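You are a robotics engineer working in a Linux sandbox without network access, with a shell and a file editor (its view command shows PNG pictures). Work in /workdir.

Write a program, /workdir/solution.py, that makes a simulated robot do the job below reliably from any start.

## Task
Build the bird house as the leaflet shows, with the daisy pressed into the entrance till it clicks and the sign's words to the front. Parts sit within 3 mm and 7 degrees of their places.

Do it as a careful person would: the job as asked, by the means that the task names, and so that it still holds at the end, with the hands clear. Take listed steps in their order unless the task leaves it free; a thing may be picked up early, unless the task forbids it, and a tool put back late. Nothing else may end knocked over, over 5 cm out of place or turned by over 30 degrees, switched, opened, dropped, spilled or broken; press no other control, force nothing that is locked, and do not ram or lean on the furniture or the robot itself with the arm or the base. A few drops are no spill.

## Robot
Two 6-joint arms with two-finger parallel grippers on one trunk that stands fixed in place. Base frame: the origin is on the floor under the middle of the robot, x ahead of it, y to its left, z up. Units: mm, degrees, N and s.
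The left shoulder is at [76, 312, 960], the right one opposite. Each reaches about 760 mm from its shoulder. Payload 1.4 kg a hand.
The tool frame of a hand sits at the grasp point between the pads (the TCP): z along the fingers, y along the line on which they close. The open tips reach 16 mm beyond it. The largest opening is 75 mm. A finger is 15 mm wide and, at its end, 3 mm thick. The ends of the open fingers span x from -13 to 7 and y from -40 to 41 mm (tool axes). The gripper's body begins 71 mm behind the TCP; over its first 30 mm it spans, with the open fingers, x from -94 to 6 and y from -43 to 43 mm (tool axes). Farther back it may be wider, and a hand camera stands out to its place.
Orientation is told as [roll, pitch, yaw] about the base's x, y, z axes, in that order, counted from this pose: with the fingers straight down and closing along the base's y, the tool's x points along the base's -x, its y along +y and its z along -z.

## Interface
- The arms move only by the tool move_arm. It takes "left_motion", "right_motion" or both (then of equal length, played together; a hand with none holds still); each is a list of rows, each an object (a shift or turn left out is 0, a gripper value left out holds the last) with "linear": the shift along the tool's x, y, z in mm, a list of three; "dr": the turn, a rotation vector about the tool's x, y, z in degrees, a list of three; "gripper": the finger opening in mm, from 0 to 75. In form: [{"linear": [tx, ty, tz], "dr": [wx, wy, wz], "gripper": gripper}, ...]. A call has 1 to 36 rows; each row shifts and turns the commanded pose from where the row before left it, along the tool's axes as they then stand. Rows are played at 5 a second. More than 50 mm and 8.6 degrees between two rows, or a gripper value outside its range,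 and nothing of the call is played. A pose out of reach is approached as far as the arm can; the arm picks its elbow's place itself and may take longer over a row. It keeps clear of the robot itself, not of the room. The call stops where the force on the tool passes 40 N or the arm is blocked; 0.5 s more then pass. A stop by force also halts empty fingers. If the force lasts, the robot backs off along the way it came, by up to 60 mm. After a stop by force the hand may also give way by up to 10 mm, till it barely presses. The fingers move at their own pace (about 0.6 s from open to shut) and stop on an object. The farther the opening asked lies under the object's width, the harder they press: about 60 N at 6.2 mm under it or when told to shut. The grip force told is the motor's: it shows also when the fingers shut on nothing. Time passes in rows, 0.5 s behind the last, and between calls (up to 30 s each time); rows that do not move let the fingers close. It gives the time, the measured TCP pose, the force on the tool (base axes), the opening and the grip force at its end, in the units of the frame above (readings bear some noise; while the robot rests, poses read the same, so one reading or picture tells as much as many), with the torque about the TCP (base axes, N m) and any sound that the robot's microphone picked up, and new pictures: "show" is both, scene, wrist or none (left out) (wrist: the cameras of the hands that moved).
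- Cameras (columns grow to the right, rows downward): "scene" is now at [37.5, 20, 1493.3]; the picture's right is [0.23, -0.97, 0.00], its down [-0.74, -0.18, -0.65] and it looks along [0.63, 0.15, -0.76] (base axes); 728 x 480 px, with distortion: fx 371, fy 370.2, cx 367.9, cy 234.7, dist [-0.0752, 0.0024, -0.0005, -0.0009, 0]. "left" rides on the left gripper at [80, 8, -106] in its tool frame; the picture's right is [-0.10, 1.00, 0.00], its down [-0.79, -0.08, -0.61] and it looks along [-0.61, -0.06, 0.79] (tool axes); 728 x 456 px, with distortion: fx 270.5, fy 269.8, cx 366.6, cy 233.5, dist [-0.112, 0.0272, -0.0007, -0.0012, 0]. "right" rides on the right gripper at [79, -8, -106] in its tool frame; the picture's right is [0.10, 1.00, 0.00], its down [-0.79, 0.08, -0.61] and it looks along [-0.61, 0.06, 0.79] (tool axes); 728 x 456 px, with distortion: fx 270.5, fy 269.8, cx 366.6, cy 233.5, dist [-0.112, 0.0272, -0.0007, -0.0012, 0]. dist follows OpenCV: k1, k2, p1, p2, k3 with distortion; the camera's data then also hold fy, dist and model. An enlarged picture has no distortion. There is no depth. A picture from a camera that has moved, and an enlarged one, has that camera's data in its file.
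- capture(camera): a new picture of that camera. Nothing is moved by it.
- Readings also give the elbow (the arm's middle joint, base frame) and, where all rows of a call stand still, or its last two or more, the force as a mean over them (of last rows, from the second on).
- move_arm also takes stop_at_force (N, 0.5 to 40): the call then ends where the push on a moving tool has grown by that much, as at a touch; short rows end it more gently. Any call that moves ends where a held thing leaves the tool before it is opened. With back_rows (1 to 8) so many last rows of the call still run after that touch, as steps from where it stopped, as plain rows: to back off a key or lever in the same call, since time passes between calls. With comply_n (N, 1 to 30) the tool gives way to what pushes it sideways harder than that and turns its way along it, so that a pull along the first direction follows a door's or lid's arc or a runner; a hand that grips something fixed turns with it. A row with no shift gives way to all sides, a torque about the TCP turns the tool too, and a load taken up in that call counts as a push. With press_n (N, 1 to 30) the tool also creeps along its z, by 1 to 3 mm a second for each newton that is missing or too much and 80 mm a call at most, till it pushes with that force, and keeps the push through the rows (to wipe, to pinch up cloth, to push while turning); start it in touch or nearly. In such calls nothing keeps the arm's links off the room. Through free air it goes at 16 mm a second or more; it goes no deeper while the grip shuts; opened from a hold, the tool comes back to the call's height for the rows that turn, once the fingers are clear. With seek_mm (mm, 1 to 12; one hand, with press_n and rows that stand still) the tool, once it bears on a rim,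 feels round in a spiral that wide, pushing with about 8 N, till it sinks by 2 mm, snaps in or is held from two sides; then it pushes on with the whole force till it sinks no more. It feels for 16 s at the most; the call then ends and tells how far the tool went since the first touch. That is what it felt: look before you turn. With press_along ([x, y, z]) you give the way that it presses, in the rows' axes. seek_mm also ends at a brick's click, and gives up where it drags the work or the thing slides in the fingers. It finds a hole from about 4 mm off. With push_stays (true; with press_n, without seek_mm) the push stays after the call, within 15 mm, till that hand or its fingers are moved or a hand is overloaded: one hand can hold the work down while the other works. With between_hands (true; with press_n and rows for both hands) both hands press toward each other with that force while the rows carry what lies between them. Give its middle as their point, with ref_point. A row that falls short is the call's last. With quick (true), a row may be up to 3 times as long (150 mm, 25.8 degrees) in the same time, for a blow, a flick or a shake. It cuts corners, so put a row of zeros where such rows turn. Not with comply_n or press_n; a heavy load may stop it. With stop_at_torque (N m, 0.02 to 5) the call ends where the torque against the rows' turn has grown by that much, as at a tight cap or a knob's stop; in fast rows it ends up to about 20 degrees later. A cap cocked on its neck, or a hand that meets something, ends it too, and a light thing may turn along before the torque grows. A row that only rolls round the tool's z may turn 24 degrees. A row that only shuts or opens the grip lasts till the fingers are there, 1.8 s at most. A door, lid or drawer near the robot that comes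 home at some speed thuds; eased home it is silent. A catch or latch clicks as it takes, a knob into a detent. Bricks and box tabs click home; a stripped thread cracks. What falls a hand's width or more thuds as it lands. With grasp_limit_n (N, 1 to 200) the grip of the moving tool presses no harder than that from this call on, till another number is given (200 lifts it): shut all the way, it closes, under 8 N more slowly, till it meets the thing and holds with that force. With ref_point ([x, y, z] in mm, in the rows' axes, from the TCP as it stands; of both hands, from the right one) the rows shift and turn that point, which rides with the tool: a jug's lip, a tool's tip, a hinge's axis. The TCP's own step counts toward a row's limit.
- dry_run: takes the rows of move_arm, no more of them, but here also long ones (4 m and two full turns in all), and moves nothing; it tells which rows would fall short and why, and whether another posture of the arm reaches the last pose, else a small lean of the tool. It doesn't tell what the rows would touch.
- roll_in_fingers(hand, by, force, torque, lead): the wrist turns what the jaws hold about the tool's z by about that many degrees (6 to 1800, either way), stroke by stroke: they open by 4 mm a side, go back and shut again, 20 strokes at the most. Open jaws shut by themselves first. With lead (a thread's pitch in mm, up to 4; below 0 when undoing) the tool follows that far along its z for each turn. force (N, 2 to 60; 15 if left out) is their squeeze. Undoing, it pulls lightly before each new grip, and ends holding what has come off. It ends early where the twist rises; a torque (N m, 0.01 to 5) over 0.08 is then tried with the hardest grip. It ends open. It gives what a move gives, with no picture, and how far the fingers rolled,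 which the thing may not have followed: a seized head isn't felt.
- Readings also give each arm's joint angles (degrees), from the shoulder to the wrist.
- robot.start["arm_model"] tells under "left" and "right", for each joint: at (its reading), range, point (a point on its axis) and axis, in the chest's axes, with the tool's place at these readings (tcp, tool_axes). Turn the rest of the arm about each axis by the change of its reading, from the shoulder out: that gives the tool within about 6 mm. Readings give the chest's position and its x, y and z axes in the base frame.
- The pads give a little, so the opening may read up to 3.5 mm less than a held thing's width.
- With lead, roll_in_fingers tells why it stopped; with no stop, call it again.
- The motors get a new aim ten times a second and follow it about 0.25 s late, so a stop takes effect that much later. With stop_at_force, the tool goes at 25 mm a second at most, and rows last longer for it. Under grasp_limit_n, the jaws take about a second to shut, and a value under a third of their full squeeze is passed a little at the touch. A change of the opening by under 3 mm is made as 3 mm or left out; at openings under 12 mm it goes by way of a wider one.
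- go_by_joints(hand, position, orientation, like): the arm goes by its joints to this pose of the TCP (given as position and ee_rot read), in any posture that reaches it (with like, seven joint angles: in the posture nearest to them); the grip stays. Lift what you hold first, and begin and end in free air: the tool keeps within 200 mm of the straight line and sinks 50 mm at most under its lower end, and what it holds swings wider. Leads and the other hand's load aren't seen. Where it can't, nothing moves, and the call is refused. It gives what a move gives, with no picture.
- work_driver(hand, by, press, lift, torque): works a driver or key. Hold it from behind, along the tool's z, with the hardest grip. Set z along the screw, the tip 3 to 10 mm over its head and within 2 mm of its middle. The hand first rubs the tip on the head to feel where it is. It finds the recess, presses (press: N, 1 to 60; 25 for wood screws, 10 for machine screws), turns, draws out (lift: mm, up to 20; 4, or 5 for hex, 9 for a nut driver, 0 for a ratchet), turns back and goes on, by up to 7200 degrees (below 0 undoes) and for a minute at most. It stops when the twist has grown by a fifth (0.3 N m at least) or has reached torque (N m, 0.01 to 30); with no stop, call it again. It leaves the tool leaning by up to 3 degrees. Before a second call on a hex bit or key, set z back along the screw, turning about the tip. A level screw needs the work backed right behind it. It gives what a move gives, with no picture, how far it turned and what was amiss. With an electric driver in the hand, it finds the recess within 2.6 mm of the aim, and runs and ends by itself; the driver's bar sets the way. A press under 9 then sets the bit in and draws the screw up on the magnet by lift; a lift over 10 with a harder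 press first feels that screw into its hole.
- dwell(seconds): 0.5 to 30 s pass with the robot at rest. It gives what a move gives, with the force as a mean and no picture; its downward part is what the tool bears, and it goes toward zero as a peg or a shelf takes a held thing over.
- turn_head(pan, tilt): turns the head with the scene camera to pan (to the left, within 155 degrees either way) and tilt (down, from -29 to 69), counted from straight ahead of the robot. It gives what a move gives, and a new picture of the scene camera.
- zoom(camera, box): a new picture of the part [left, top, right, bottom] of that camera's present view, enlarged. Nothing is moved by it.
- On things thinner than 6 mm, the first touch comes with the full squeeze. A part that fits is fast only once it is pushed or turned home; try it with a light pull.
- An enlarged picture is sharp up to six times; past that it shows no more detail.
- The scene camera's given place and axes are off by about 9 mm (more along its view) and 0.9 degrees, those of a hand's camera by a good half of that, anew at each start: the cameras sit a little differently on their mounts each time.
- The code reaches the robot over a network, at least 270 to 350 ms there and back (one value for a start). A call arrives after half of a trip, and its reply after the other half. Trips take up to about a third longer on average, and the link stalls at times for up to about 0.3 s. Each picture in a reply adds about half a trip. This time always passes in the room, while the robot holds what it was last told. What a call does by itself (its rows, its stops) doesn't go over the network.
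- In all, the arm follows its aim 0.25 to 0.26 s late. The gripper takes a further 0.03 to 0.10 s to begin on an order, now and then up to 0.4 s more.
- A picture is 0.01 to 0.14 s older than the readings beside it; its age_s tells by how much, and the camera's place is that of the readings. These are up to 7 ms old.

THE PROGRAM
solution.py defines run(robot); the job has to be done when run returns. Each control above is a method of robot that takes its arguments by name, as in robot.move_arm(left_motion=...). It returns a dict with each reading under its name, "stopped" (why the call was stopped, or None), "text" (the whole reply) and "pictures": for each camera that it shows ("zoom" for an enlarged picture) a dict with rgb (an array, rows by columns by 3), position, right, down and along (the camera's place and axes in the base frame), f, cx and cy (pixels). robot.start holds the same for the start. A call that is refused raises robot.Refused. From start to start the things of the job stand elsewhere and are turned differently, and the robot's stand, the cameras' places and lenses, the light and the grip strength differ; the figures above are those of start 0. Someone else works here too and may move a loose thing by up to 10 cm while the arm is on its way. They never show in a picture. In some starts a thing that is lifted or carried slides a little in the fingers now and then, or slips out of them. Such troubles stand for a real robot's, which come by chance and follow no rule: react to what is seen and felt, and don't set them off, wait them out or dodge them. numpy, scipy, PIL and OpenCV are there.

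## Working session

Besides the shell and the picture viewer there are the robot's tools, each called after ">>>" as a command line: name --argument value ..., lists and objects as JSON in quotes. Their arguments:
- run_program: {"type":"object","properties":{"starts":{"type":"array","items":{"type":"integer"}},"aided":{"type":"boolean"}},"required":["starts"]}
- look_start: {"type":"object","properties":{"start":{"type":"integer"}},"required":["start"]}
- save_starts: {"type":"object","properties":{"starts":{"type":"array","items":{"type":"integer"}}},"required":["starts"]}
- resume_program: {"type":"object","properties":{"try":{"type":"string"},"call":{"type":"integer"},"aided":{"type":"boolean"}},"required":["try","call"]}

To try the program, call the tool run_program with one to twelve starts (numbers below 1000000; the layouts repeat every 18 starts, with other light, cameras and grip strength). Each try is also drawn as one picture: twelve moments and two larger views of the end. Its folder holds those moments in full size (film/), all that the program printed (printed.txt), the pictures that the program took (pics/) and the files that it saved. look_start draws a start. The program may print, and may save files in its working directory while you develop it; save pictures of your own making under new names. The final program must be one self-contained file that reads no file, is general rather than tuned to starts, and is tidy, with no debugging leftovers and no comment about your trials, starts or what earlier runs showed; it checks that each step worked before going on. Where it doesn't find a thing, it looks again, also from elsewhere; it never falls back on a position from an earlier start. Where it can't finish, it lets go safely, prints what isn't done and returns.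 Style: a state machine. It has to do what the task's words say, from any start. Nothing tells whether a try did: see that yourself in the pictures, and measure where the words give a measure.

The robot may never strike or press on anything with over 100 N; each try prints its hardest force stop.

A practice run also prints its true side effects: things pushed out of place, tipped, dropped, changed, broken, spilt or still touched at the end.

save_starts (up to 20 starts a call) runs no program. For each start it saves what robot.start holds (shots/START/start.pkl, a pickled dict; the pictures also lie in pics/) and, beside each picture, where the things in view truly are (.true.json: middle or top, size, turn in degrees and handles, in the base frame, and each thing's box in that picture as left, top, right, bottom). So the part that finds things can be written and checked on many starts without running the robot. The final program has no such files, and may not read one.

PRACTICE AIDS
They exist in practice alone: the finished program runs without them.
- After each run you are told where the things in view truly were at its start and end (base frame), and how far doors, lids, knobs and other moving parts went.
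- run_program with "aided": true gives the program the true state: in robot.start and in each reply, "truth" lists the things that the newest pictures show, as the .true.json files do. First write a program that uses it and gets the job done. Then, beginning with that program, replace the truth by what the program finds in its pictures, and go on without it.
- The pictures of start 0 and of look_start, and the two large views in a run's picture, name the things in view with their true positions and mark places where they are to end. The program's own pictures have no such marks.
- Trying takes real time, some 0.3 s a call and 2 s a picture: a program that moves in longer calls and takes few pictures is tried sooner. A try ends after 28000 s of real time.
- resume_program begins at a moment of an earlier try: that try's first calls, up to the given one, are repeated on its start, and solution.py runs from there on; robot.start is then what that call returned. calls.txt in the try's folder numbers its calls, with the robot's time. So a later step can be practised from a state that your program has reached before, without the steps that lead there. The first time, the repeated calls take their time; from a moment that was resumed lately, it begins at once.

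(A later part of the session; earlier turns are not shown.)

```bash
cd /workdir && cat src/e_plan.py
```

```text
# ---------------------------------------------------------------- planning clear moves

def finger_balls():
    """Small balls (x, y, z, radius) over both faces of the finger that closes from +y."""
    rows = []
    for z in (16, 12, 7, 1, -6, -14, -23, -33, -45, -57):
        back = np.interp(z, (-55, -33, 16), (-88, -52, -6))
        thick = np.interp(z, (-60, -46, -12, 16), (24, 22, 7.7, 2.5))
        margin = np.interp(z, (-50, 16), (3, 1))
        for x in np.linspace(back, 6, 3 + int((6 - back) / 14)):
            rows += [(x, 0, z, 1), (x, thick, z, margin)]
    return np.array(rows)


FINGER_BALLS = finger_balls()
TABLE = hull(block(2000, 2400, 700, TABLE_TOP, 800)), np.eye(4)
STAND = hull(block(*2 * STAND_CORNER[:2], 600, STAND_CORNER[2]))
# The leaflet on its stand, the nail lamp and the plants, from the middle between the two boards.
CUSHION = np.sign(oval(2, 2, corners=16)) * np.abs(oval(2, 2, corners=16)) ** 0.5
SCENERY = hull(Prism([(190, TABLE_TOP), (420, TABLE_TOP), (300, 1040)], -220, 230, UPRIGHT),
               Prism(CUSHION * (93, 106) + (146, -578), TABLE_TOP, 795),
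               Prism(CUSHION * (83, 90) + (148, -578), 795, 843),
               block(400, 900, TABLE_TOP, 1050, 540, -700))


def hand_balls(opening):
    finger = FINGER_BALLS + (0, opening / 2, 0, 0)
    return np.concatenate([finger, finger * (1, -1, 1, 1), BODY_BALLS])


def arm_balls(arm, joints, balls):
    """The hand's balls and those of the forearm, for rows of joint readings."""
    return with_forearm(balls, *arm.forward(np.reshape(joints, (-1, 6)))[:2])


class Room:
    """What stands in the way: shapes at their poses, and the balls of the other arm."""

    FAR = 36.0

    def __init__(self, things, balls=None):
        self.solids, self.balls = [(solid, inv(pose)) for shape, pose in things for solid in shape.solids], balls

    def gap(self, balls):
        """For each row of balls the least distance to anything."""
        flat = balls.reshape(-1, 4)
        gap = np.full(len(flat), self.FAR)
        reach = flat[:, 3:] + self.FAR
        for solid, back in self.solids:
            p = apply(solid.back @ back, flat[:, :3])
            near = (p + reach > (*solid.outline.min(0), solid.low)) & (p - reach < (*solid.outline.max(0), solid.high))
            near = np.flatnonzero(near.all(1))
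            if len(near):
                gap[near] = np.minimum(gap[near], solid.depth(apply(back, flat[near, :3])) - flat[near, 3])
        if self.balls is not None:
            for ball in self.balls:
                gap = np.minimum(gap, norm(flat[:, :3] - ball[:3]) - flat[:, 3] - ball[3])
        return gap.reshape(balls.shape[:-1]).min(-1)


def route(arm, goal, room, balls, margin=14.0):
    """True poses that lead the hand clear to the goal, by way of raised postures where needed; or None."""
    (end,), (slack,) = arm.solve([goal])
    ends = np.array([arm.joints, end])
    end_gaps, end_places = room.gap(arm_balls(arm, ends, balls)), arm.forward(ends)[0][:, :3, 3]
    if slack < margin / 6 or end_gaps[1] < -4:
        return None
    legs, least_slack = {}, min(arm.chain.room(ends).min(), 2) - 1

    def leg(a, b):
        if (a, b) not in legs:
            steps = int(np.abs(np.subtract(a, b) * (3, 3, 2, 1.5, 1.5, 1)).max() / 7) + 2
            joints = np.linspace(a, b, steps)
            away = norm(arm.forward(joints)[0][:, None, :3, 3] - end_places)
            needed = np.minimum(margin, (end_gaps - 1.5 + 0.15 * away).min(1))
            free = arm.chain.room(joints).min() > least_slack
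            legs[a, b] = joints[1:] if free and (room.gap(arm_balls(arm, joints, balls)) >= needed).all() else None
        return legs[a, b]

    def climbs(joints):
        """Chains of postures that lead up from one, straight at first or not, each with its cost."""
        (lifted,), (room_left,) = arm.solve(shift(0, 0, 50) @ arm.forward(joints[None])[0])
        for cost, chain in [(0, [joints]), (12, [joints, lifted])][:1 + (room_left > 2)]:
            yield cost, list(map(tuple, chain))
            for lift, fold in itertools.product((4, 9, 15, 24, 35), (0, 18)):
                yield cost + lift + fold, list(map(tuple, chain + [arm.chain.raised(chain[-1], lift, fold)]))

    for _, stations in sorted((a + b, up + down[::-1]) for (a, up), (b, down) in itertools.product(*map(climbs, ends))):
        pairs = list(zip(stations, stations[1:]))
        if all(leg(*pair) is not None for pair in sorted(pairs, key=lambda pair: norm(np.subtract(*pair)))):
            return [pose for pair in pairs for pose in arm.forward(leg(*pair))[0]][:-1] + [goal]
    return None


Way = collections.namedtuple("Way", "cost part back")
Plan = collections.namedtuple("Plan", "cost arm grasp pick place goal")
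PICK_PLAY, PLACE_PLAY, RISE, HOVER = 14, 8, 35, 18


def opening_for(grasp, play):
    return min(75, grasp.width + play)


def backs(hand, length=45.0):
    """The shifts by which an open hand may leave a part: along its fingers, more upward, or straight up."""
    return [unit(up * Z - hand[:3, 2]) * length for up in (0, 1.5, 50)]


@functools.cache
def usable_grasps(arm, kind):
    """The grasps at which the open hand is clear of the part itself, and its camera sees the mouth and beyond."""
    own = Room([(kind.solid, np.eye(4))])
    return [g for g in kind.grasps if own.gap(placed(hand_balls(opening_for(g, PICK_PLAY)), g.hand))[0] > 0
            and arm.sees(g.hand, kind.mouth).all() and arm.sees(g.hand, kind.mouth - 20 * Z).any()]


def ways(arm, kind, chosen, pose, out, room, play, twins=None):
    """For each chosen grasp that works with the part at this pose, its best Way. The shift out frees the part."""
    options = [(grasp, pose @ twin) for grasp in chosen for twin in twins or kind.twins
               if (pose @ twin @ grasp.hand)[2, 2] < 0.4]
    if not options:
        return {}
    hands = np.array([part @ grasp.hand for grasp, part in options])
    joints, slack = arm.solve(hands)
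    clear = (slack > 3) & (room.gap(arm_balls(arm, joints, BODY_BALLS)) > 0.5)
    options, hands = list(itertools.compress(options, clear)), hands[clear]
    if not options:
        return {}
    stations = np.array([[hand, shift(out / 2) @ hand, shift(out) @ hand]
                         + [shift(back * share) @ hand for back in backs(hand) for share in (0.3, 0.6, 1)]
                         for hand in hands])
    joints, slack = arm.solve(stations.reshape(-1, 4, 4))
    found = {}
    for (grasp, part), hand, joints, slack in zip(options, hands, joints.reshape(-1, 12, 6), slack.reshape(-1, 12)):
        if slack[:3].min() < 3:
            continue
        balls = arm_balls(arm, joints, hand_balls(opening_for(grasp, play)))
        gap = room.gap(balls)
        gap[3:][Room([(kind.solid, part)]).gap(balls[3:]) <= 0] = 0
        for n, back in enumerate(backs(hand)):
            used = [0, 1, 2, 3 + 3 * n, 4 + 3 * n, 5 + 3 * n]
            if slack[used].min() > 3 and gap[used].min() > 0.5:
                cost = 8 / slack[used].min() + 4 / (1 + gap[used].min()) + 0.3 * abs(n - (grasp.width > 66))
                if grasp not in found or cost < found[grasp].cost:
                    found[grasp] = Way(cost, part, back)
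    return found


def pick_ways(arm, part, chosen, room):
    """The ways in which the arm can take a part; of a part that it holds, the one in which it has it."""
    if part.held:
        return {arm.present_grasp(): Way(0, None, None)} if arm.part is part else {}
    return ways(arm, part.kind, chosen, part.pose, part.out, room, PICK_PLAY)


def place_ways(arm, kind, chosen, goal, room, play=PLACE_PLAY):
    return ways(arm, kind, chosen, goal.pose, goal.out, room, play)


def best_plan(arm, picks, places, goal):
    return min((Plan(grasp.cost + picks[grasp].cost + places[grasp].cost + goal.cost, arm, grasp, picks[grasp],
                     places[grasp], goal) for grasp in picks if grasp in places), key=cost_of, default=None)


def cost_of(option):
    return np.inf if option is None else option.cost


def direct_plan(arms, part, goal, room):
    """The best way to take a part to its goal with one grasp; or None."""
    best = None
    for arm in arms:
        usable = usable_grasps(arm, part.kind)
        for first in range(0, 1 if part.held else len(usable), 16):
            if cost_of(best) < usable[first].cost + goal.cost + 1:
                break
            picks = pick_ways(arm, part, usable[first:first + 16], room)
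            best = min(best, best_plan(arm, picks, place_ways(arm, part.kind, picks, goal, room), goal), key=cost_of)
    return best


def detour_plan(arms, part, goal, stops, room):
    """The first leg of a way to the goal on which the part is put down and taken anew, once or twice; or None."""
    def at(place, play):
        return {arm: place_ways(arm, part.kind, usable_grasps(arm, part.kind), place, room, play) for arm in arms}

    def leg(picks, places, end):
        return min((best_plan(arm, picks[arm], places[arm], end) for arm in arms), key=cost_of)

    picks = {arm: pick_ways(arm, part, usable_grasps(arm, part.kind), room) for arm in arms}
    at_goal = at(goal, PLACE_PLAY)
    if not any(picks.values()) or not any(at_goal.values()):
        return None
    at_stops = [at(stop, PICK_PLAY) for stop in stops]
    firsts = [leg(picks, {arm: place_ways(arm, part.kind, picks[arm], stop, room) for arm in arms}
                  if part.held else found, stop) for stop, found in zip(stops, at_stops)]
    onward = [cost_of(leg(found, at_goal, goal)) for found in at_stops]
    totals = np.add(list(map(cost_of, firsts)), onward)
    if not np.isfinite(totals).any():
        totals = np.array([first.cost + min([cost_of(leg(found, other, stop)) + cost for stop, other, cost
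                                             in zip(stops, at_stops, onward) if cost < np.inf], default=np.inf)
                           if first else np.inf for first, found in zip(firsts, at_stops)])
    return firsts[totals.argmin()]._replace(cost=totals.min()) if np.isfinite(totals).any() else None
```

```bash
cd /workdir && cat src/f_scene.py
```

```text
# ---------------------------------------------------------------- what stands where

MAP_STEP, MAP_LEVEL = 3.0, 753.0
MAP_CORNER = np.array([130.0, -720.0])
MAP = np.stack(np.meshgrid(np.arange(MAP_CORNER[0], 860, MAP_STEP), np.arange(MAP_CORNER[1], 720, MAP_STEP),
                           [MAP_LEVEL]), -1)[:, :, 0]
BASES = {"plate": PLATE, **BOARDS}
SURE = 0.47


def nearest_twin(kind, pose, wanted):
    return min((pose @ twin for twin in kind.twins), key=lambda twin: norm(rotvec(inv(twin) @ wanted)))


def seated(kind, slot, seat):
    middle = shift(kind.shape.middle)
    miss = offset(nearest_twin(kind, slot, seat) @ middle, seat @ middle)
    return norm(miss[:3]) < 2.7 and norm(miss[3:] * (1, 1, kind is not A_DAISY)) < 6.3


class Chart:
    """A view laid flat on the table, in which things are looked for by their colour and size."""

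    def __init__(self, view):
        self.eye = view.pose[:3, 3]
        points = apply(inv(view.pose), MAP)
        pixels = view.pixels(points)
        self.shown = view.inside(pixels) & (points[..., 2] > 0.5 * norm(points))
        self.tones = np.log(view.sample(view.soft(0.8), pixels)) @ TONES
        tones = self.tones[self.shown]
        self.table = np.median(tones[tones[:, 0] >= np.median(tones[:, 0])], 0)

    def likeness(self, colour):
        away = norm(self.tones[..., 1:] - self.table[1:] - colour) / (0.04 + 0.4 * norm(colour))
        return np.float32(np.exp(-away ** 2) * self.shown)

    def changes(self, other):
        return np.float32(np.clip(norm(cv2.GaussianBlur(self.tones - other.tones, (0, 0), 0.8)) / 0.05 - 1, 0, 1))

    def outlines(self, shape, pose):
        """The chart's polygons that a shape covers."""
        found = []
        for solid in shape.solids:
            rays = apply(pose, solid.edges()[:, 0]) - self.eye
            flat = self.eye[:2] + rays[:, :2] * ((MAP_LEVEL - self.eye[2]) / np.minimum(rays[:, 2:], -20))
            found.append(cv2.convexHull(np.float32((flat - MAP_CORNER) / MAP_STEP))[:, 0])
        return found

    def mask(self, things, size=MAP.shape[:2], corner=0):
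        mask = np.zeros(size, np.float32)
        for shape, pose in things:
            for outline in self.outlines(shape, pose):
                cv2.fillConvexPoly(mask, np.int32((outline - corner) * 16), 1.0, shift=4)
        return mask

    def likely(self, likeness, shape, poses, places=4):
        """Shifts each pose to where its shape covers most of the likeness. Gives the best ones, place by place."""
        found = []
        for pose in poses:
            points = np.concatenate(self.outlines(shape, pose))
            corner = np.floor(points.min(0)) - 5
            stamp = self.mask([(shape, pose)], np.int32(points.max(0) - corner + 6)[::-1], corner)
            rim = cv2.dilate(stamp, np.ones((7, 7))) - stamp
            scores = cv2.filter2D(likeness, -1, stamp / stamp.sum() - 0.7 * rim / rim.sum(), anchor=(0, 0),
                                  borderType=cv2.BORDER_CONSTANT)
            scale = MAP_STEP * (self.eye[2] - apply(pose, shape.middle)[2]) / (self.eye[2] - MAP_LEVEL)
            for _ in range(places):
                _, score, _, cell = cv2.minMaxLoc(scores)
                cv2.circle(scores, cell, 15, -1.0, -1)
                found.append((score, shift(*(cell - corner) * scale, 0) @ pose))
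        groups = []
        for score, pose in sorted(found, key=lambda pair: -pair[0]):
            near = [g for g in groups if norm(apply(g[0], shape.middle) - apply(pose, shape.middle)) < 40]
            if near:
                near[0].append(pose)
            elif score > 0.08 and len(groups) < places:
                groups.append([pose])
        return groups


class Part:
    """A part of the kit. Once built in, it has a step of the leaflet and a seat on the plate.

    A loose one has a pose, if that is known, and the shift out that frees it; last is where it was last seen.
    """

    def __init__(self, kind):
        self.kind, self.pose, self.step, self.seat = kind, None, None, None
        self.out, self.held, self.last = Z * RISE, False, None

    def lose(self, last):
        self.pose, self.step, self.out, self.held, self.last = None, None, Z * RISE, False, last


class Place:
    """Where a part can be put: a slot on a base, with the step of the leaflet that this does, if any."""

    def __init__(self, scene, base, slot, sink, step=None, guides=(), cost=0.0):
        self.base, self.slot, self.sink, self.step, self.guides, self.cost = base, slot, sink, step, guides, cost
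        self.pose = scene.bases[base] @ slot
        self.out = self.pose[:3, 2] * (sink + HOVER) if sink else Z * RISE


class Scene:
    """The plate, the boards and the parts, as the head's camera shows them."""

    def __init__(self, link):
        self.link, self.bases, self.parts = link, {}, [Part(step.kind) for step in STEPS]
        self.mounting, self.pans, self.view, self.chart = np.eye(4), [0, 18, -18], None, None
        self.origin = np.zeros(3)  # where the robot stands, in the frame of the head's camera

    @property
    def middle(self):
        return (self.bases["left"][:3, 3] + self.bases["right"][:3, 3]) / 2

    @property
    def scenery(self):
        return SCENERY, shift(*self.middle[:2], 0)

    @property
    def stand(self):
        return STAND, shift(self.origin)

    def built(self, step):
        return next((part for part in self.parts if part.step == step), None)

    def pose_of(self, part, plate=None):
        return part.pose if part.step is None else (self.bases["plate"] if plate is None else plate) @ part.seat

    def standing(self, *but):
        return [part for part in self.parts if part not in but and not part.held and self.pose_of(part) is not None]

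    def cover(self, *but, plate=None):
        """What may hide things from a camera."""
        return ([(part.kind.shape, self.pose_of(part, plate)) for part in self.standing(*but)]
                + [(BASES[name], plate if name == "plate" and plate is not None else pose)
                   for name, pose in self.bases.items() if name not in but])

    def obstacles(self, *but):
        return ([TABLE, self.stand, self.scenery]
                + [(BASES[name], pose) for name, pose in self.bases.items() if name not in but]
                + [(part.kind.solid, self.pose_of(part)) for part in self.standing(*but)])

    def house(self, *but):
        """The built-in parts as one shape on the plate."""
        return Shape([solid.moved(part.seat) for part in self.standing(*but) if part.step is not None
                      for solid in part.kind.shape.solids])

    def nearest_base(self, point):
        return min(self.bases, key=lambda name: BASES[name].distance(self.bases[name], [point])[0])

    def ground(self, point):
        """The height of the plate, board or table under a point."""
        return max([TABLE_TOP] + [pose[2, 3] for name, pose in self.bases.items()
                                  if BASES[name].solids[0].holds(apply(inv(pose), [point])[:, :2])[0]])

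    def grounded(self, kind, pose, eye):
        """The pose, shifted along the line of sight till the part rests on what is under it."""
        points = apply(pose, kind.shape.points)
        lowest = points[:, 2].min()
        foot = points[points[:, 2] < lowest + 1].mean(0)
        return shift((eye - foot) * (self.ground(foot) - lowest) / (eye - foot)[2]) @ pose

    def close_view(self, shape, pose, margin=10):
        view = self.link.enlarge("scene", self.view, apply(inv(self.view.pose) @ pose, shape.points), margin)
        view.pose = self.view.pose
        return view

    def survey(self):
        """Brings all places up to date; the arms have to be out of the way."""
        first, before = not self.bases, self.chart
        self.view = View(self.link.call("turn_head", pan=self.pans[0], tilt=52)["pictures"]["scene"])
        self.view.pose = self.view.pose @ self.mounting
        self.find_bases(Chart(self.view), 8.0 if first else 0.3)
        if first:
            self.level()
        self.chart = Chart(self.view)
        changes = None if before is None else self.chart.changes(before)
        for part in self.standing():
            if part.step is None and changes is not None:
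                mask = self.chart.mask([(part.kind.solid, part.pose)])
                if (changes * mask).sum() > 0.1 * mask.sum():
                    self.confirm(part)
        self.find_in_holders()
        for part in self.missing():
            self.find_in_slot(part) or self.hunt(part, self.chart, changes, self.close_view)
        self.inspect(changes)

    def missing(self):
        return [part for part in self.parts if self.pose_of(part) is None and not part.held]

    def inspect(self, changes):
        """Makes sure that the built-in parts are in their seats; one that shows elsewhere is loose again."""
        built = [part for part in self.standing() if part.step is not None]
        view = built and self.close_view(self.house(), self.bases["plate"], 12)
        for part in built:
            pose, step = self.pose_of(part), part.step
            seen = locate([view], part.kind.shape, pose, np.array(part.kind.wobble) * 2, None, self.cover(part), pose)
            if seen.support < 0.4 and seen.shown > 20:
                part.lose(pose)
                if not (self.find_in_slot(part) or self.hunt(part, self.chart, changes, self.close_view)):
                    part.step = step

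    def find_bases(self, chart, height_spread):
        spread, bases = (8, 8, height_spread, height_spread / 6, height_spread / 6, 5), dict(self.bases)
        for name, shape in BASES.items():
            cover = [(part.kind.shape, self.pose_of(part)) for part in self.standing()] + [self.stand]
            for guesses in self.base_guesses(chart, name, bases):
                view = self.close_view(shape, guesses[0], 20) if name == "plate" else self.view
                best = locate([view], shape, guesses, spread, across(view, guesses, 12, 1.5, 6, 1.5), cover)
                if best.support > SURE:
                    bases[name] = standing(*best.pose[:2, 3], guesses[0][2, 3], yaw_of(best.pose))
                    break
            else:
                self.pans.append(self.pans.pop(0))
                raise Trouble(f"the {name if name == 'plate' else name + ' board'} is not to be seen")
        self.bases = bases

    @staticmethod
    def base_guesses(chart, name, bases):
        if name in bases:
            yield [bases[name]]
        if name == "plate":
            poses = [standing(450, 0, PLATE_TOP, yaw) for yaw in range(0, 180, 6)]
            for group in chart.likely(chart.likeness(LAWN), PLATE, poses, 2):
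                yield [group[0], group[0] @ turn(Z * 180)]
        else:
            side = 1 if name == "left" else -1
            likeness = chart.likeness(BROWN) * np.float32(side * (MAP[..., 1] - bases["plate"][1, 3]) > 0)
            poses = [standing(450, 300 * side, BOARD_TOP, yaw) for yaw in range(-120, -59, 3)]
            for group in chart.likely(likeness, BOARD, poses, 2):
                yield group[:1]

    def level(self):
        """Corrects the camera's height and lean, so that the plate and the boards lie on the table."""
        names = list(self.bases)
        views = [self.close_view(BASES[name], self.bases[name]) for name in names]

        def tilted(v):
            return about(self.middle, nudge(np.r_[0, 0, v[:3], 0]))

        def moved(v, k):
            return self.bases[names[k]] @ standing(v[3 + 3 * k], v[4 + 3 * k], 0, v[5 + 3 * k])

        items = [(view, BASES[name], lambda v, k=k: tilted(v) @ moved(v, k), [self.stand])
                 for k, name in enumerate(names) for view in (self.view, views[k])]
        fit = Fit(items[::2], [10, 1, 1] + [10, 10, 2] * 3).refine((10, 7, 5, 3))
        fit.items = Fit(items, fit.spread).items
        fit.refine((5, 3, 2, 2))
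        pose = inv(tilted(fit.value)) @ self.view.pose
        self.bases = {name: moved(fit.value, k) for k, name in enumerate(names)}
        self.mounting, self.view.pose = self.mounting @ inv(self.view.pose) @ pose, pose

    def sight(self, part, view, guesses, lean=0.5):
        return locate([view], part.kind.shape, guesses, (5, 5, lean + 0.5, lean, lean, 8),
                      across(view, guesses, 7, 1, 9, 3), self.cover(part))

    def confirm(self, part):
        seen = self.sight(part, self.close_view(part.kind.shape, part.pose), part.pose)
        if seen.support > SURE:
            part.pose = seen.pose
        else:
            part.lose(part.pose)

    def home(self):
        """Where the plate is best built on: between the boards, facing the robot, within easy reach of both arms."""
        x, y = np.clip(self.origin[:2] + (430, 30), self.middle[:2] - (85, 28), self.middle[:2] + (85, 28))
        return standing(x, y, PLATE_TOP, -90)

    def astray(self):
        """How far the plate is from home, in multiples of what does not matter."""
        return np.abs(offset(self.home(), self.bases["plate"]) / (12, 12, 9, 9, 9, 6)).max()

    def way_home(self):
        """The plate's poses on its way home; it makes wide turns midway between the boards."""
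        plate, home, (x, y, _) = self.bases["plate"], self.home(), self.middle
        swing, path = wrap(yaw_of(home) - yaw_of(plate)), [plate]

        def slide(place):
            way = (place - path[-1][:3, 3]) * (1, 1, 0)
            path.extend([shift(way * share) @ path[-1] for share in np.linspace(0, 1, 1 + round(norm(way) / 12))[1:]])

        if abs(swing) > 30:
            slide(np.array([np.clip(home[0, 3], x - 50, x + 40), y, 0]))
        path += [path[-1] @ turn(Z * swing * share) for share in np.linspace(0, 1, 1 + round(abs(swing) / 5))[1:]]
        slide(home[:3, 3])
        return path

    def open_steps(self):
        return [step for step in range(len(STEPS)) if self.built(step) is None]

    def slot(self, step):
        kind, slot, guides = STEPS[step]
        return Place(self, "plate", slot, kind.sink, step, guides)

    def holders(self, kind, *but):
        """The places in those of a kind's holders that hold no part."""
        places = [Place(self, side, shift(place), size[2] if kind.sink > 50 else kind.sink)
                  for side in BOARDS for other, place, size in HOLDERS[side] if other is kind]
        return [place for place in places if self.vacant(place, *but)]

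    def vacant(self, place, *but):
        return all(norm((place.pose - self.pose_of(part))[:3, 3]) > 10 for part in self.standing(*but))

    def sockets(self, part, goal):
        """Where a part can be stood up on its way to its goal: holders, and the open slots of its kind."""
        kind = part.kind
        slots = [self.slot(step) for step in self.open_steps() if STEPS[step].kind is kind]
        slots = [slot for slot in slots if kind is A_BIRD or not slot.guides and slot.step != goal.step]
        return [Place(self, place.base, place.slot @ turn(Z * yaw), place.sink, None, place.guides, 2)
                for place in self.holders(kind, part) + slots if self.vacant(place, part)
                for yaw in range(0, 360 // len(kind.twins), 45 if kind is A_BIRD else 180)]

    def rests(self, part):
        """Where a part can be laid down on the boards, well clear of everything."""
        kind, places = part.kind, []
        for side, rest, yaw in itertools.product(BOARDS, kind.rests, range(0, 360, 45)):
            if kind in (A_POST, A_BIRD) and rest[2, 2] > 0.9:
                continue
            slots = [standing(x, y, 0, yaw) @ rest for x in range(-105, 106, 35) for y in range(-105, 106, 35)]
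            poses = self.bases[side] @ np.array(slots)
            balls = placed(kind.balls, poses)
            inside = (np.abs(placed(kind.balls, slots)[..., :2]) < (135, 145)).all((1, 2))
            balls[..., 2] = BOARD_TOP + 10
            gaps = Room([(shape, pose) for shape, pose in self.obstacles(part) if shape is not BOARDS[side]]
                        + [(hull(*BOARDS[side].solids[1:]), self.bases[side])]).gap(balls) * inside
            merit = np.minimum(gaps, 20) - 0.03 * norm(poses[:, :2, 3] - self.bases["plate"][:2, 3])
            if gaps[merit.argmax()] > 8:
                places.append(Place(self, side, slots[merit.argmax()], 0, cost=4))
        return places

    def find_in_holders(self):
        guessed = []
        for part in self.missing():
            for place in self.holders(part.kind)[:1]:
                part.pose = place.pose
                guessed.append(part)
        for part in guessed:
            guesses = [part.pose @ turn(Z * yaw) for yaw in ((0, 90, 180, 270) if part.kind is A_BIRD else (0,))]
            best = self.sight(part, self.close_view(part.kind.shape, part.pose), guesses)
            part.pose = best.pose if best.support > SURE else None

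    def find_in_slot(self, part):
        """Looks for a part in the open slot at which it was last seen. Tells whether it is there, seated or not."""
        kind = part.kind
        for place in map(self.slot, self.open_steps() if part.last is not None else ()):
            if STEPS[place.step].kind is kind and norm((place.pose - part.last)[:3, 3]) < 25:
                guesses = [place.pose @ nudge((0, 0, height, x, y, 0)) for height in {0, min(kind.sink, 11), kind.sink}
                           for x, y in grid((12, 12), (12, 12))]
                view = self.close_view(kind.shape, place.pose, 14)
                seen = locate([view], kind.shape, place.pose, np.array(kind.wobble) * 2, None, self.cover(part))
                if seen.support < 0.6:
                    seen = self.sight(part, view, guesses, 6)
                if seen.support > SURE:
                    self.settle(part, place, inv(self.bases["plate"]) @ seen.pose)
                    return True
        return False

    def settle(self, part, place, seat):
        """Notes where a part stands on the base of a place: built in, if that is how it sits."""
        part.pose, part.out = self.bases[place.base] @ seat, place.out
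        if place.step is not None and seated(part.kind, place.slot, seat):
            part.step, part.seat = place.step, seat

    def hunt(self, part, chart, changes, close_view):
        """Looks for a part everywhere, in all the ways in which it can lie. Tells whether it is found."""
        kind = part.kind
        side = "left" if any(holder[0] is kind for holder in HOLDERS["left"]) else "right"
        near = self.bases[side][:2, 3] if part.last is None else part.last[:2, 3]
        poses = [standing(*near, MAP_LEVEL, yaw) @ rest for rest in kind.rests
                 for yaw in range(0, 360 // len(kind.twins) if abs(rest[2, 2]) > 0.9 else 360, 15)]
        free = 1 - chart.mask([(p.kind.solid, self.pose_of(p)) for p in self.standing()] + [self.scenery])
        free *= np.abs(MAP[..., 1] - self.middle[1]) < 580
        likeness = chart.likeness(kind.colour) * free
        for likeness in ([] if changes is None else [(likeness + 0.3 * free) * changes]) + [likeness]:
            for group in chart.likely(likeness, kind.patch, poses):
                guesses = [self.grounded(kind, pose, chart.eye) for pose in group[:48]]
                view = close_view(kind.shape, guesses[0], 14)
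                best = self.sight(part, view, guesses, 0.3)
                best = better(self.sight(part, view, self.grounded(kind, best.pose, chart.eye), 0.3),
                              self.sight(part, view, guesses, 4))
                if best.support > SURE:
                    part.pose = best.pose
                    return True
        return False
```

```bash
cd /workdir && cat src/g_hand.py
```

```text
# ---------------------------------------------------------------- what a hand can do

# Where the attempts to enter a place aim, in shares of the slack.
ASIDES = np.array([(0, 0)] * 6 + [(0, 1), (0, -1), (1, 0), (-1, 0), (0, 0)] * 3)
# The ways of the aim onto a rim, round on it and into the place.
TOUCHING, SINKING = np.outer((1.5, 0.2, -1.2, -2.6), Z), np.outer((-4, -5.5), Z)
RUBBING = np.array([apply(turn(Z * 45 * k), (r, 0, -2.8)) for k, r in enumerate([*np.linspace(1.5, 3.5, 16), 2, 0])])
# Where a hand takes its bearings from: its swing, tilt and height.
PLATE_LOOKS = [(0, 12, 185), (-35, 8, 160), (35, 18, 150), (0, 35, 170), (-15, 15, 200), (20, 25, 190)]
BOARD_LOOKS = [(-70, 10, 190), (70, 10, 190), (-45, 15, 200), (45, 15, 200)]


class Hand(Arm):
    """An arm at work.

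    While it holds a part, hold is that part's pose in the tool's frame. While it works close to things, refuge is a
    pose in free air that it can go straight back to, and idle is the lag that it has when it touches nothing.
    """

    def __init__(self, link, name, scene):
        super().__init__(link, name)
        self.scene, self.other = scene, None
        self.part = self.hold = self.first_hold = self.taken_by = self.held_gap = self.refuge = None
        self.idle, self.setbacks = np.eye(4), 0
        self.parking = self.chain.solve(tool_pose((195, 525 * self.side, 1020), 55 * self.side, 5))[0]

    @property
    def parked(self):
        return self.forward(self.parking)[0][0]

    def present_grasp(self):
        return Grasp(inv(self.hold), self.taken_by.width)

    def balls(self, opening=None):
        balls = hand_balls(max(self.gap, opening or 0))
        return np.concatenate([balls, placed(self.part.kind.balls, self.hold)[0]]) if self.part else balls

    def room(self, *but):
        other = self.other
        near = norm(other.pose[:3, 3] - other.parked[:3, 3]) > 60
        return Room(self.scene.obstacles(*but), arm_balls(other, other.joints, other.balls())[0] if near else None)

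    def way_to(self, *goals, opening=None, margin=14.0):
        """Poses through free air to the first of the goals that the hand can reach; or None."""
        room, balls = self.room(), self.balls(opening)
        return next(filter(None, (route(self, goal, room, balls, margin) for goal in goals)), None)

    def travel(self, *goals, opening=None):
        poses = self.way_to(*goals, opening=opening) or self.way_to(*goals, opening=opening, margin=7.0)
        if poses is None:
            raise Trouble(f"the {self.name} arm finds no clear way")
        self.fly(*poses, opening=opening)

    def fly(self, *poses, **options):
        self.refuge = None
        done = self.go(*poses, **options)
        if norm(self.lag[:3, 3]) > 7 or norm(rotvec(self.lag)) > 2:
            self.aim = self.read
        self.idle = self.lag
        self.check_grip()
        if not done:
            raise Trouble(f"the {self.name} arm was stopped on its way")

    def park(self):
        if norm(self.pose[:3, 3] - self.parked[:3, 3]) > 40:
            if self.scene.bases:
                self.travel(self.parked)
            else:
                self.fly(self.parked)

    def ease(self):
        """Takes all push off the hand."""
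        self.play([between(self.aim, self.read @ self.idle, share) for share in (0.25, 0.5, 0.75, 1)])

    def back_off(self):
        """Gets out into free air, with the part that the hand still holds."""
        if self.refuge is not None:
            self.ease()
            if not self.part and self.held_gap and self.gap < self.held_gap + 3:
                self.grip(min(75, self.gap + 10))
            self.fly(self.refuge, speed=8, lag=self.idle)
        if self.scene.bases and self.way_to(self.parked, margin=7.0) is None:
            self.fly(*self.forward(self.chain.raised(self.joints, 6, 2)[None])[0], speed=10, stop_at_force=15)

    def view(self, points=None, margin=12):
        """A picture of the hand's camera, placed in the base frame and enlarged to hold the points."""
        pose = self.pose
        view = self.picture(None if points is None else apply(inv(pose), points), margin)
        view.pose = pose @ self.mount
        return view

    def in_view(self, *but, plate=None):
        """What may hide things from the hand's camera."""
        held = [(hand.part.kind.shape, hand.pose @ hand.hold) for hand in (self, self.other)
                if hand.part and hand.part not in but]
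        return self.cover(self.pose) + self.other.cover(self.other.pose) + held + self.scene.cover(*but, plate=plate)

    def take_bearings(self):
        """Learns the arm's errors from looks at the plate and at the board on its side."""
        good = 0
        for name, looks, enough in (("plate", PLATE_LOOKS, 3), (self.name, BOARD_LOOKS, 5)):
            for look in looks:
                if good < enough:
                    good += self.take_bearing(name, *look, not good)
            if not good:
                raise Trouble(f"the {self.name} hand's camera does not find the plate")

    def take_bearing(self, name, swing, tilt, height, first):
        base = self.scene.bases[name]
        away = base[:3, 3] - self.shoulder
        yaw = np.degrees(np.arctan2(away[1], away[0])) + swing * self.side
        reach = apply(standing(*away, yaw), (-60 - 2 * tilt, 0, 0)) * (1, 1, 0)
        place = self.shoulder * (1, 1, 0) + unit(reach) * min(norm(reach), 420 + 2 * tilt)
        poses = self.way_to(*[tool_pose(place + Z * (PLATE_TOP + height + up), yaw, tilt) for up in (0, 40, -20)],
                            margin=35 if first else 22)
        if poses is None:
            return False
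        self.fly(*poses)
        if first and not self.calibrate():
            return False
        doubt = 1.0 if first else 0.5
        view = self.view(apply(base, BASES[name].points), 45 * doubt)
        seen = locate_widely(view, BASES[name], base, doubt, self.in_view(name))
        if seen.support > 0.6:
            self.learn(base @ inv(seen.pose) @ self.pose, 1 if name == "plate" else 2)
        return seen.support > 0.6

    # ------------------------------------------------------------ seeing things from close by

    def sight_base(self, views, name, pose, cover=()):
        """The pose of a board or the plate, from its own edges or else from what is built on it.

        Gives the supposed pose if next to nothing of it is in view, and None if the views tell against it.
        """
        def fit(shape, *own):
            hiding = [*cover, *self.in_view(*own, plate=pose if name == "plate" else None)]
            near = locate(views, shape, pose, (5, 5, 3, 0.7, 0.7, 2), across(views[0], pose, 12, 1, 4, 1), hiding)
            if near.support > 0.65 or near.shown < 12:
                return near
            return better(near, locate_widely(views[0], shape, pose, 0.7, hiding))

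        seen = fit(BASES[name], name)
        built = [part for part in self.scene.standing() if part.step is not None]
        if name == "plate" and built and (seen.support < 0.7 or seen.shown < 25):
            house = fit(self.scene.house(), *built)
            seen = house if house.shown > 12 and (house.support > 0.5 or seen.shown < 25) else seen
        return pose if seen.shown < 12 else seen.pose if seen.support > 0.5 else None

    def take_note(self, name, base):
        """Learns from a base that has been sighted about where it is known to be. Gives its pose thereafter."""
        known, before = self.scene.bases[name], self.pose
        miss = np.abs(offset(known, base)) / ((10, 10, 10, 3, 3, 3) if name == "plate" else (30, 30, 15, 3, 3, 3))
        if base is not known and miss.max() < 1:
            self.learn(known @ inv(base) @ before, 1.5 if name == "plate" else 3)
            base = self.pose @ inv(before) @ base
        return base

    def find(self, part, pose):
        """The pose of a standing or lying part, or None; what it rests on or beside helps to tell its height."""
        shape, scene = part.kind.shape, self.scene
        name = scene.nearest_base(apply(pose, shape.middle))
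        base = self.sight_base([self.view()], name, scene.bases[name])
        anchored = base is not None and base is not scene.bases[name]
        if anchored:
            base = self.take_note(name, base)
            pose = base @ inv(scene.bases[name]) @ pose
        view = self.view(apply(pose, shape.points), 30)
        cover = self.in_view(part, plate=base if name == "plate" else None)
        seen = better(*[locate([view], shape, pose, (reach / 3, reach / 3, 1.2 if anchored else 3, 1, 1, 3),
                               across(view, pose, reach, 0.7, 6, 2), cover)
                        for reach in ((2, 12) if anchored else (10, 20))])
        return seen.pose if seen.support > SURE else None

    def sight_held(self, views):
        """Finds where the part sits in the fingers: near where it was taken, unless it has clearly slid down."""
        kind, hand, cover = self.part.kind, self.pose, self.in_view(self.part)
        before, lean, depth = self.first_hold, 4 if kind.rolls else 0.8, 0.7 if self.taken_by.width < 8 else 2.5
        sight = apply(before, kind.mouth).mean(0) - self.mount[:3, 3]
        axes = hand @ turn(Y * np.degrees(np.arctan2(sight[0], sight[2])))
        seen = better(*[locate(order, kind.shape, hand @ before, (1 + reach / 3, 0.7, depth, lean, lean, lean),
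                               ((reach, 0.3), (1, 0.25), None, None, None, None), cover, axes)
                        for order, reach in ((views, 1.5), (views[::-1], 6))], 0.04)
        if seen.support < 0.75:
            down = -unit(hand[2, :3] * (1, 0, 1))
            guesses = [hand @ shift(0, 0, 8) @ turn(Y * tilt) @ shift(down * slide - 8 * Z) @ before @ turn(Z * roll)
                       for slide in range(0, 36, 7) for tilt in (-24, -12, 0, 12, 24)
                       for roll in ((-16, -8, 0, 8, 16) if kind is A_DAISY else (0,))]
            slid = locate(views, kind.shape, guesses, (4, 0.7, 2 * depth, lean, 4, lean),
                          ((5, 0.5), None, None, None, (6, 1.5), None), cover, axes)
            if better(seen, slid) is slid:
                seen, self.first_hold = slid, inv(hand) @ slid.pose
        if seen.support < SURE:
            raise Trouble(f"the {kind.name} is not to be seen in the fingers")
        self.hold = inv(hand) @ seen.pose
        change = offset(inv(before), inv(self.first_hold))
        if norm(change[:3]) > 7 or norm(change[3:]) > (18 if kind.rolls else 7):
            raise Trouble(f"the {kind.name} has slid in the fingers")

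    def sight_place(self, plan, base):
        """Looks at the held part and at its place. Gives the base's pose and the part's goal, as seen from here."""
        kind, scene, place = self.part.kind, self.scene, plan.goal
        mouths = np.r_[apply(self.pose @ self.hold, kind.mouth),
                       apply(base @ place.slot @ shift(0, 0, place.sink), kind.mouth)]
        views = [self.view(), self.view((mouths[:, None] + 22 * np.r_[np.eye(3), -np.eye(3)]).reshape(-1, 3))]
        self.sight_held(views)
        base = self.sight_base(views, place.base, base)
        if base is None:
            raise Trouble("the plate or board is not where it was")
        strays = []
        for guide in map(scene.built, place.guides):
            pose = base @ guide.seat
            seen = locate(views, guide.kind.shape, pose, guide.kind.wobble, None, self.in_view(guide, plate=base), pose)
            if seen.support > 0.5:
                guide.seat = inv(base) @ seen.pose
            slot = STEPS[guide.step].slot
            strays.append(nearest_twin(guide.kind, guide.seat, slot) @ inv(slot))
        goal = place.slot
        if len(strays) == 1:
            goal = strays[0] @ goal
        elif strays:
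            ends = apply(goal @ shift(0, 0, place.sink), kind.mouth)
            a, b = (apply(stray, end) for stray, end in zip(strays, ends))
            swing = np.degrees(np.cross(unit(ends[1] - ends[0]), unit(b - a))[2])
            goal = shift((a + b) / 2 - ends.mean(0)) @ about(ends.mean(0), turn(Z * swing)) @ goal
        return base, nearest_twin(kind, base @ goal, plan.place.part)

    def sight_seat(self, part, plan):
        """Looks how a part that has been let go sits. Gives its pose on its base; or None."""
        place, kind = plan.goal, part.kind
        known = self.scene.bases[place.base]
        views = [self.view(), self.view(apply(plan.place.part, kind.shape.points))]
        base = self.sight_base(views, place.base, known, [(kind.shape, plan.place.part)])
        base = known if base is None else base
        pose = base @ inv(known) @ plan.place.part
        seen = locate(views, kind.shape, pose, np.array(kind.wobble) * 2,
                      ((2, 0.5), (2, 0.5), (12, 1), None, None, (9, 3) if kind.rolls else None),
                      self.in_view(part, plate=base if place.base == "plate" else None), pose)
        return inv(base) @ seen.pose if seen.support > SURE else None

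    def step_back(self):
        """Moves to where the hand's camera has another view of what is before it."""
        self.travel(*[shift(back) @ self.pose for back in backs(self.pose, 35)[::-1]])

    def look_around(self):
        """Looks for the missing parts from above."""
        for reach, heading in ((300, 0), (420, -30), (460, -55), (440, 0)):
            heading *= self.side
            place = apply(standing(*self.shoulder[:2], 0, heading), (reach, 0, 1030))
            if self.scene.missing() and (poses := self.way_to(tool_pose(place, heading, 15))):
                self.fly(*poses)
                chart = Chart(self.view())
                for part in self.scene.missing():
                    self.scene.hunt(part, chart, None, lambda shape, pose, _: self.view(apply(pose, shape.points), 30))

    # ------------------------------------------------------------ taking and letting go

    def grasp(self, part, grasp, way):
        """Shuts the fingers on a part."""
        self.travel(shift(way.back) @ way.part @ grasp.hand, opening=opening_for(grasp, PICK_PLAY))
        pose = self.find(part, way.part)
        if pose is None:
            self.step_back()
            pose = self.find(part, way.part)
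            if pose is None:
                if part.step is None:
                    part.lose(part.pose)
                raise Trouble(f"the {part.kind.name} is not where it was")
            self.travel(shift(way.back) @ pose @ grasp.hand)
        hand = pose @ grasp.hand
        self.refuge = shift(way.back) @ hand
        self.go(*[shift(way.back * share) @ hand for share in (0.7, 0.35)], speed=12)
        self.go(hand, speed=8, lag=between(np.eye(4), self.lag, 0.7))
        self.settle(hand)
        self.idle = self.lag
        if grasp.low:
            self.go(shift(0, 0, -4) @ hand, speed=3, lag=self.idle)
        self.grip(0)
        self.hold = self.first_hold = nudge(offset(self.pose, hand) * (1, 0, 1, 0, 1, 0)) @ inv(grasp.hand)
        self.taken_by, self.held_gap, self.setbacks = grasp, self.gap, 0
        if abs(self.gap - grasp.width + 1.6) > 3.2 or self.gap < 1.5:
            raise Trouble(f"the fingers missed the {part.kind.name}")

    def take(self, part, plan):
        self.grasp(part, plan.grasp, plan.pick)
        self.part, part.held, hand = part, True, self.pose
        self.fly(shift(part.out / 2) @ hand, shift(part.out) @ hand, speed=9, lag=self.lag)

    def check_grip(self):
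        if self.part and self.gap < max(1.0, self.held_gap - 8):
            part, self.part = self.part, None
            part.lose(self.pose)
            raise Trouble(f"the {part.kind.name} has slipped from the fingers")

    def put_down(self):
        """Lowers the held part onto the nearest bare piece of board or table and lets it go there."""
        kind, hand, room = self.part.kind, self.pose, self.room()
        lowest = apply(hand @ self.hold, kind.solid.points)[:, 2].min()
        spots = sorted(grid((300, 30), (300, 30), None), key=norm)
        goals = [shift(spot + Z * (self.scene.ground(hand[:3, 3] + spot) + 9 - lowest)) @ hand for spot in spots]
        self.travel(*itertools.compress(goals, room.gap(placed(self.balls(75), goals)) > 8))
        self.go(shift(0, 0, -12) @ self.pose, speed=5, lag=self.idle)
        self.let_go(self.present_grasp(), Way(0, self.pose @ self.hold, Z * 60))

    def let_go(self, grasp, way):
        """Opens the fingers and draws them away from the part."""
        self.grip(opening_for(grasp, PLACE_PLAY))
        if self.part:
            self.part.lose(way.part)
            self.part = None
        hand = self.pose
        self.fly(*[shift(way.back * share) @ hand for share in (0.3, 0.6, 1)], speed=10, lag=self.idle)

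    # ------------------------------------------------------------ putting parts in

    def carry(self, plan):
        """Brings the held part before its place. Gives the base's pose as the hand's camera shows it."""
        place, out = plan.goal, plan.goal.out
        rim = apply(plan.place.part @ shift(0, 0, place.sink - 12), self.part.kind.mouth)
        stands = [shift(out + unit(out) * more) @ plan.place.part @ inv(self.hold) for more in (27, 12, 0)]
        self.travel(*[stand for stand in stands[:2] if self.sees(stand, rim).any()], stands[2])
        base = self.take_note(place.base, self.sight_place(plan, self.scene.bases[place.base])[0])
        self.refuge = self.pose
        return base

    def height(self, goal):
        """How far the held part is from its goal, along the way in."""
        return (inv(goal) @ self.pose @ self.hold)[2, 3]

    def lead(self, goal, shifts):
        """Takes the aim, row by row, to where the held part is so shifted from a goal. Gives its height then."""
        self.play([read @ self.idle for read in self.reads_for([goal @ shift(s) @ inv(self.hold) for s in shifts])])
        self.check_grip()
        return self.height(goal)

    def hover(self, goal, height):
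        """Brings the held part to a height over its goal, always from above, so that the arm lags alike.

        Tells whether it hangs free there.
        """
        now, hand = self.height(goal), self.pose
        rise = [shift(goal[:3, 2] * (height + 12 - now)) @ hand] if now < height + 8 else []
        self.go(*rise, goal @ shift(0, 0, height + 10) @ inv(self.hold), speed=9, lag=self.idle)
        now = self.lead(goal, np.outer(np.add(height, (6, 3, 1, 0)), Z))
        self.refuge = shift(goal[:3, 2] * 18) @ self.pose
        if now > height + 1.8 and self.lead(goal, np.outer(np.add(height, (-1.7, -3.4)), Z)) > now - 1.0:
            return False
        self.idle = self.lag
        return True

    def felt(self, goal, sink, touches):
        """Moves a goal to the height at which the held part has touched its rim.

        It moves by turns along the way in and along the line of sight, about which a picture tells least.
        """
        if not touches:
            return goal
        heights = sorted((inv(goal) @ touch @ self.hold)[2, 3] for touch in touches[-3:])
        excess = heights[len(heights) // 2] - sink
        way = axis = goal[:3, 2]
        if len(touches) % 2 == 0 and abs(excess) < 4.5:
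            sight = unit(apply(self.pose @ self.hold, self.part.kind.mouth).mean(0) - (self.pose @ self.mount)[:3, 3])
            way = axis + 20 * (sight @ axis) * sight
        return shift(way * excess / (way @ axis)) @ goal

    def enter(self, plan, base):
        """Tries till the held part has entered its place. Gives its goal."""
        kind, sink, touches = self.part.kind, plan.goal.sink, []
        seen = nearest_twin(kind, base @ plan.goal.slot, plan.place.part)
        for attempt, aside in enumerate(ASIDES):
            if not self.hover(self.felt(seen, sink, touches), sink + (10 if attempt == 0 else 3.5)):
                touches.append(self.pose)
                continue
            base, seen = self.sight_place(plan, base)
            goal = self.felt(seen, sink, touches)
            miss = np.abs(apply(inv(goal) @ self.pose @ self.hold, kind.mouth) - kind.mouth)[:, :2]
            if (miss > kind.slack + 1.3).any() or not 0.5 < self.height(goal) - sink < 7:
                continue
            aim = goal @ shift(*aside * kind.slack, sink)
            if self.lead(aim, TOUCHING) < -0.6 and self.lead(aim, SINKING) < -3.1:
                return goal
            touches.append(self.pose)
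            if self.lead(aim, np.r_[RUBBING, SINKING]) < min(-3.1, (inv(aim) @ touches[-1] @ self.hold)[2, 3] - 1.5):
                return goal
        raise Trouble(f"the {kind.name} does not go in")

    def push_home(self, goal, sink):
        """Lowers a part that has entered its place, presses it down and takes the push off it again."""
        axis, entered, start, force = goal[:3, 2], self.pose, self.height(goal), 0
        while force < 12 and (height := self.height(goal)) > -8:
            stride = np.clip(height + 1, 3, 6 if height > start - 4 else 12)
            self.go(*[shift(axis * (height - start - stride * share)) @ entered for share in (0.5, 1)], speed=6,
                    lag=self.idle @ self.strain(-axis * force))
            self.check_grip()
            if height - self.height(goal) < min(stride / 2, 2):
                if self.height(goal) < 5 and force:
                    break
                force += 4
        home = -7 < self.height(goal) < 0.45 * sink
        self.go(shift(axis * 2) @ self.pose, speed=6, lag=self.idle)
        if not home:
            raise Trouble(f"the {self.part.kind.name} sticks on its way in")

    def press_home(self, goal):
        """Presses the held part till it clicks, while the other hand holds the work down and against the push."""
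        axis, helper = goal[:3, 2], self.other
        home, rest = self.reads_for([goal @ shift(0, 0, 1) @ inv(self.hold)])[0] @ self.idle, helper.aim

        def press(force, weight=14):
            aims = {self: home @ self.strain(-axis * force), helper: rest @ helper.strain(axis * 0.7 * force - Z * weight)}
            rows = {f"{hand.name}_motion": hand.motion([between(hand.aim, aim, k / 4) for k in (1, 2, 3, 4, 4, 4)])
                    for hand, aim in aims.items()}
            reply = self.link.call("move_arm", **rows)
            for hand, aim in aims.items():
                hand.aim = aim if reply["stopped"] is None else hand.read
            return reply

        clicked = False
        for force in range(0, 37, 3):
            reply = press(force)
            clicked = re.search(r"heard:.*(snap|click)", reply["text"])
            if clicked or reply["stopped"] or self.height(goal) < -12:
                break
        for share in (0.7, 0.35, 0):
            if not reply["stopped"]:
                reply = press(force * share, 14 if share else 8)
        helper.ease()
        if not clicked:
            raise Trouble(f"the {self.part.kind.name} does not click")

    def lay_down(self, plan, base):
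        """Lowers the held part onto a flat top."""
        for height in (12, -1.5):
            goal = nearest_twin(self.part.kind, base @ plan.goal.slot, plan.place.part)
            self.go(shift(0, 0, height) @ goal @ inv(self.hold), speed=6, lag=self.idle)
            if height > 0:
                self.idle = self.lag
                base, _ = self.sight_place(plan, base)
        self.ease()

    # ------------------------------------------------------------ moving the plate

    def stroke(self, handle, path):
        """How the hand gets the plate farthest along a path by a built-in part: cost, grasp, way and plate poses."""
        scene, plate = self.scene, path[0]
        usable, best = usable_grasps(self, handle.kind)[:8], None
        fixed = self.room("plate", *[part for part in scene.parts if part.step is not None])
        for twin in handle.kind.twins:
            found = ways(self, handle.kind, usable, scene.pose_of(handle), Z * 5, self.room(handle), PICK_PLAY, [twin])
            for grasp, way in found.items():
                hands = np.array(path) @ inv(plate) @ way.part @ grasp.hand
                joints, slack = self.solve(np.r_[hands, shift(backs(hands[0])[1]) @ hands])
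                fine = (slack > 7) & (fixed.gap(arm_balls(self, joints, hand_balls(40))) > 8)
                length = np.argmin(np.r_[fine.reshape(2, -1).all(0), False])
                cost = grasp.cost + way.cost - length
                if length > 1 and (best is None or cost < best[0]):
                    best = cost, grasp, way, path[:length]
        return best

    def shove(self, handle, grasp, way, path):
        """Takes the plate along a path by a built-in part."""
        self.grasp(handle, grasp, way)
        grip, self.refuge = inv(path[0]) @ self.pose, None
        self.go(*[shift(0, 0, -2) @ plate @ grip for plate in path[1:]], speed=10, lag=self.idle, stop_at_force=20)
        for last in (False, False, False, True):
            guess = self.pose @ inv(grip)
            view = self.view()
            seen = locate([view], PLATE, guess, (6, 6, 2, 1, 1, 6), across(view, guess, 14, 1, 14, 1.5),
                          self.in_view("plate", plate=guess))
            if seen.support < SURE:
                self.ease()
                break
            plate = self.scene.bases["plate"] = standing(*seen.pose[:2, 3], PLATE_TOP, yaw_of(seen.pose))
            further = path[-1] @ inv(plate) @ self.pose
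            if last or (np.abs(offset(plate, path[-1])) < (4, 4, 9, 9, 9, 2.5)).all() or self.solve([further])[1][0] < 2:
                upright = seen.pose @ inv(path[0]) @ way.part @ grasp.hand
                self.go(upright, speed=6, lag=self.idle)
                self.settle(upright, 1.5)
                self.idle = self.lag
                break
            self.go(further, speed=6, lag=self.lag)
        self.let_go(grasp, way._replace(back=backs(self.pose)[1]))
```

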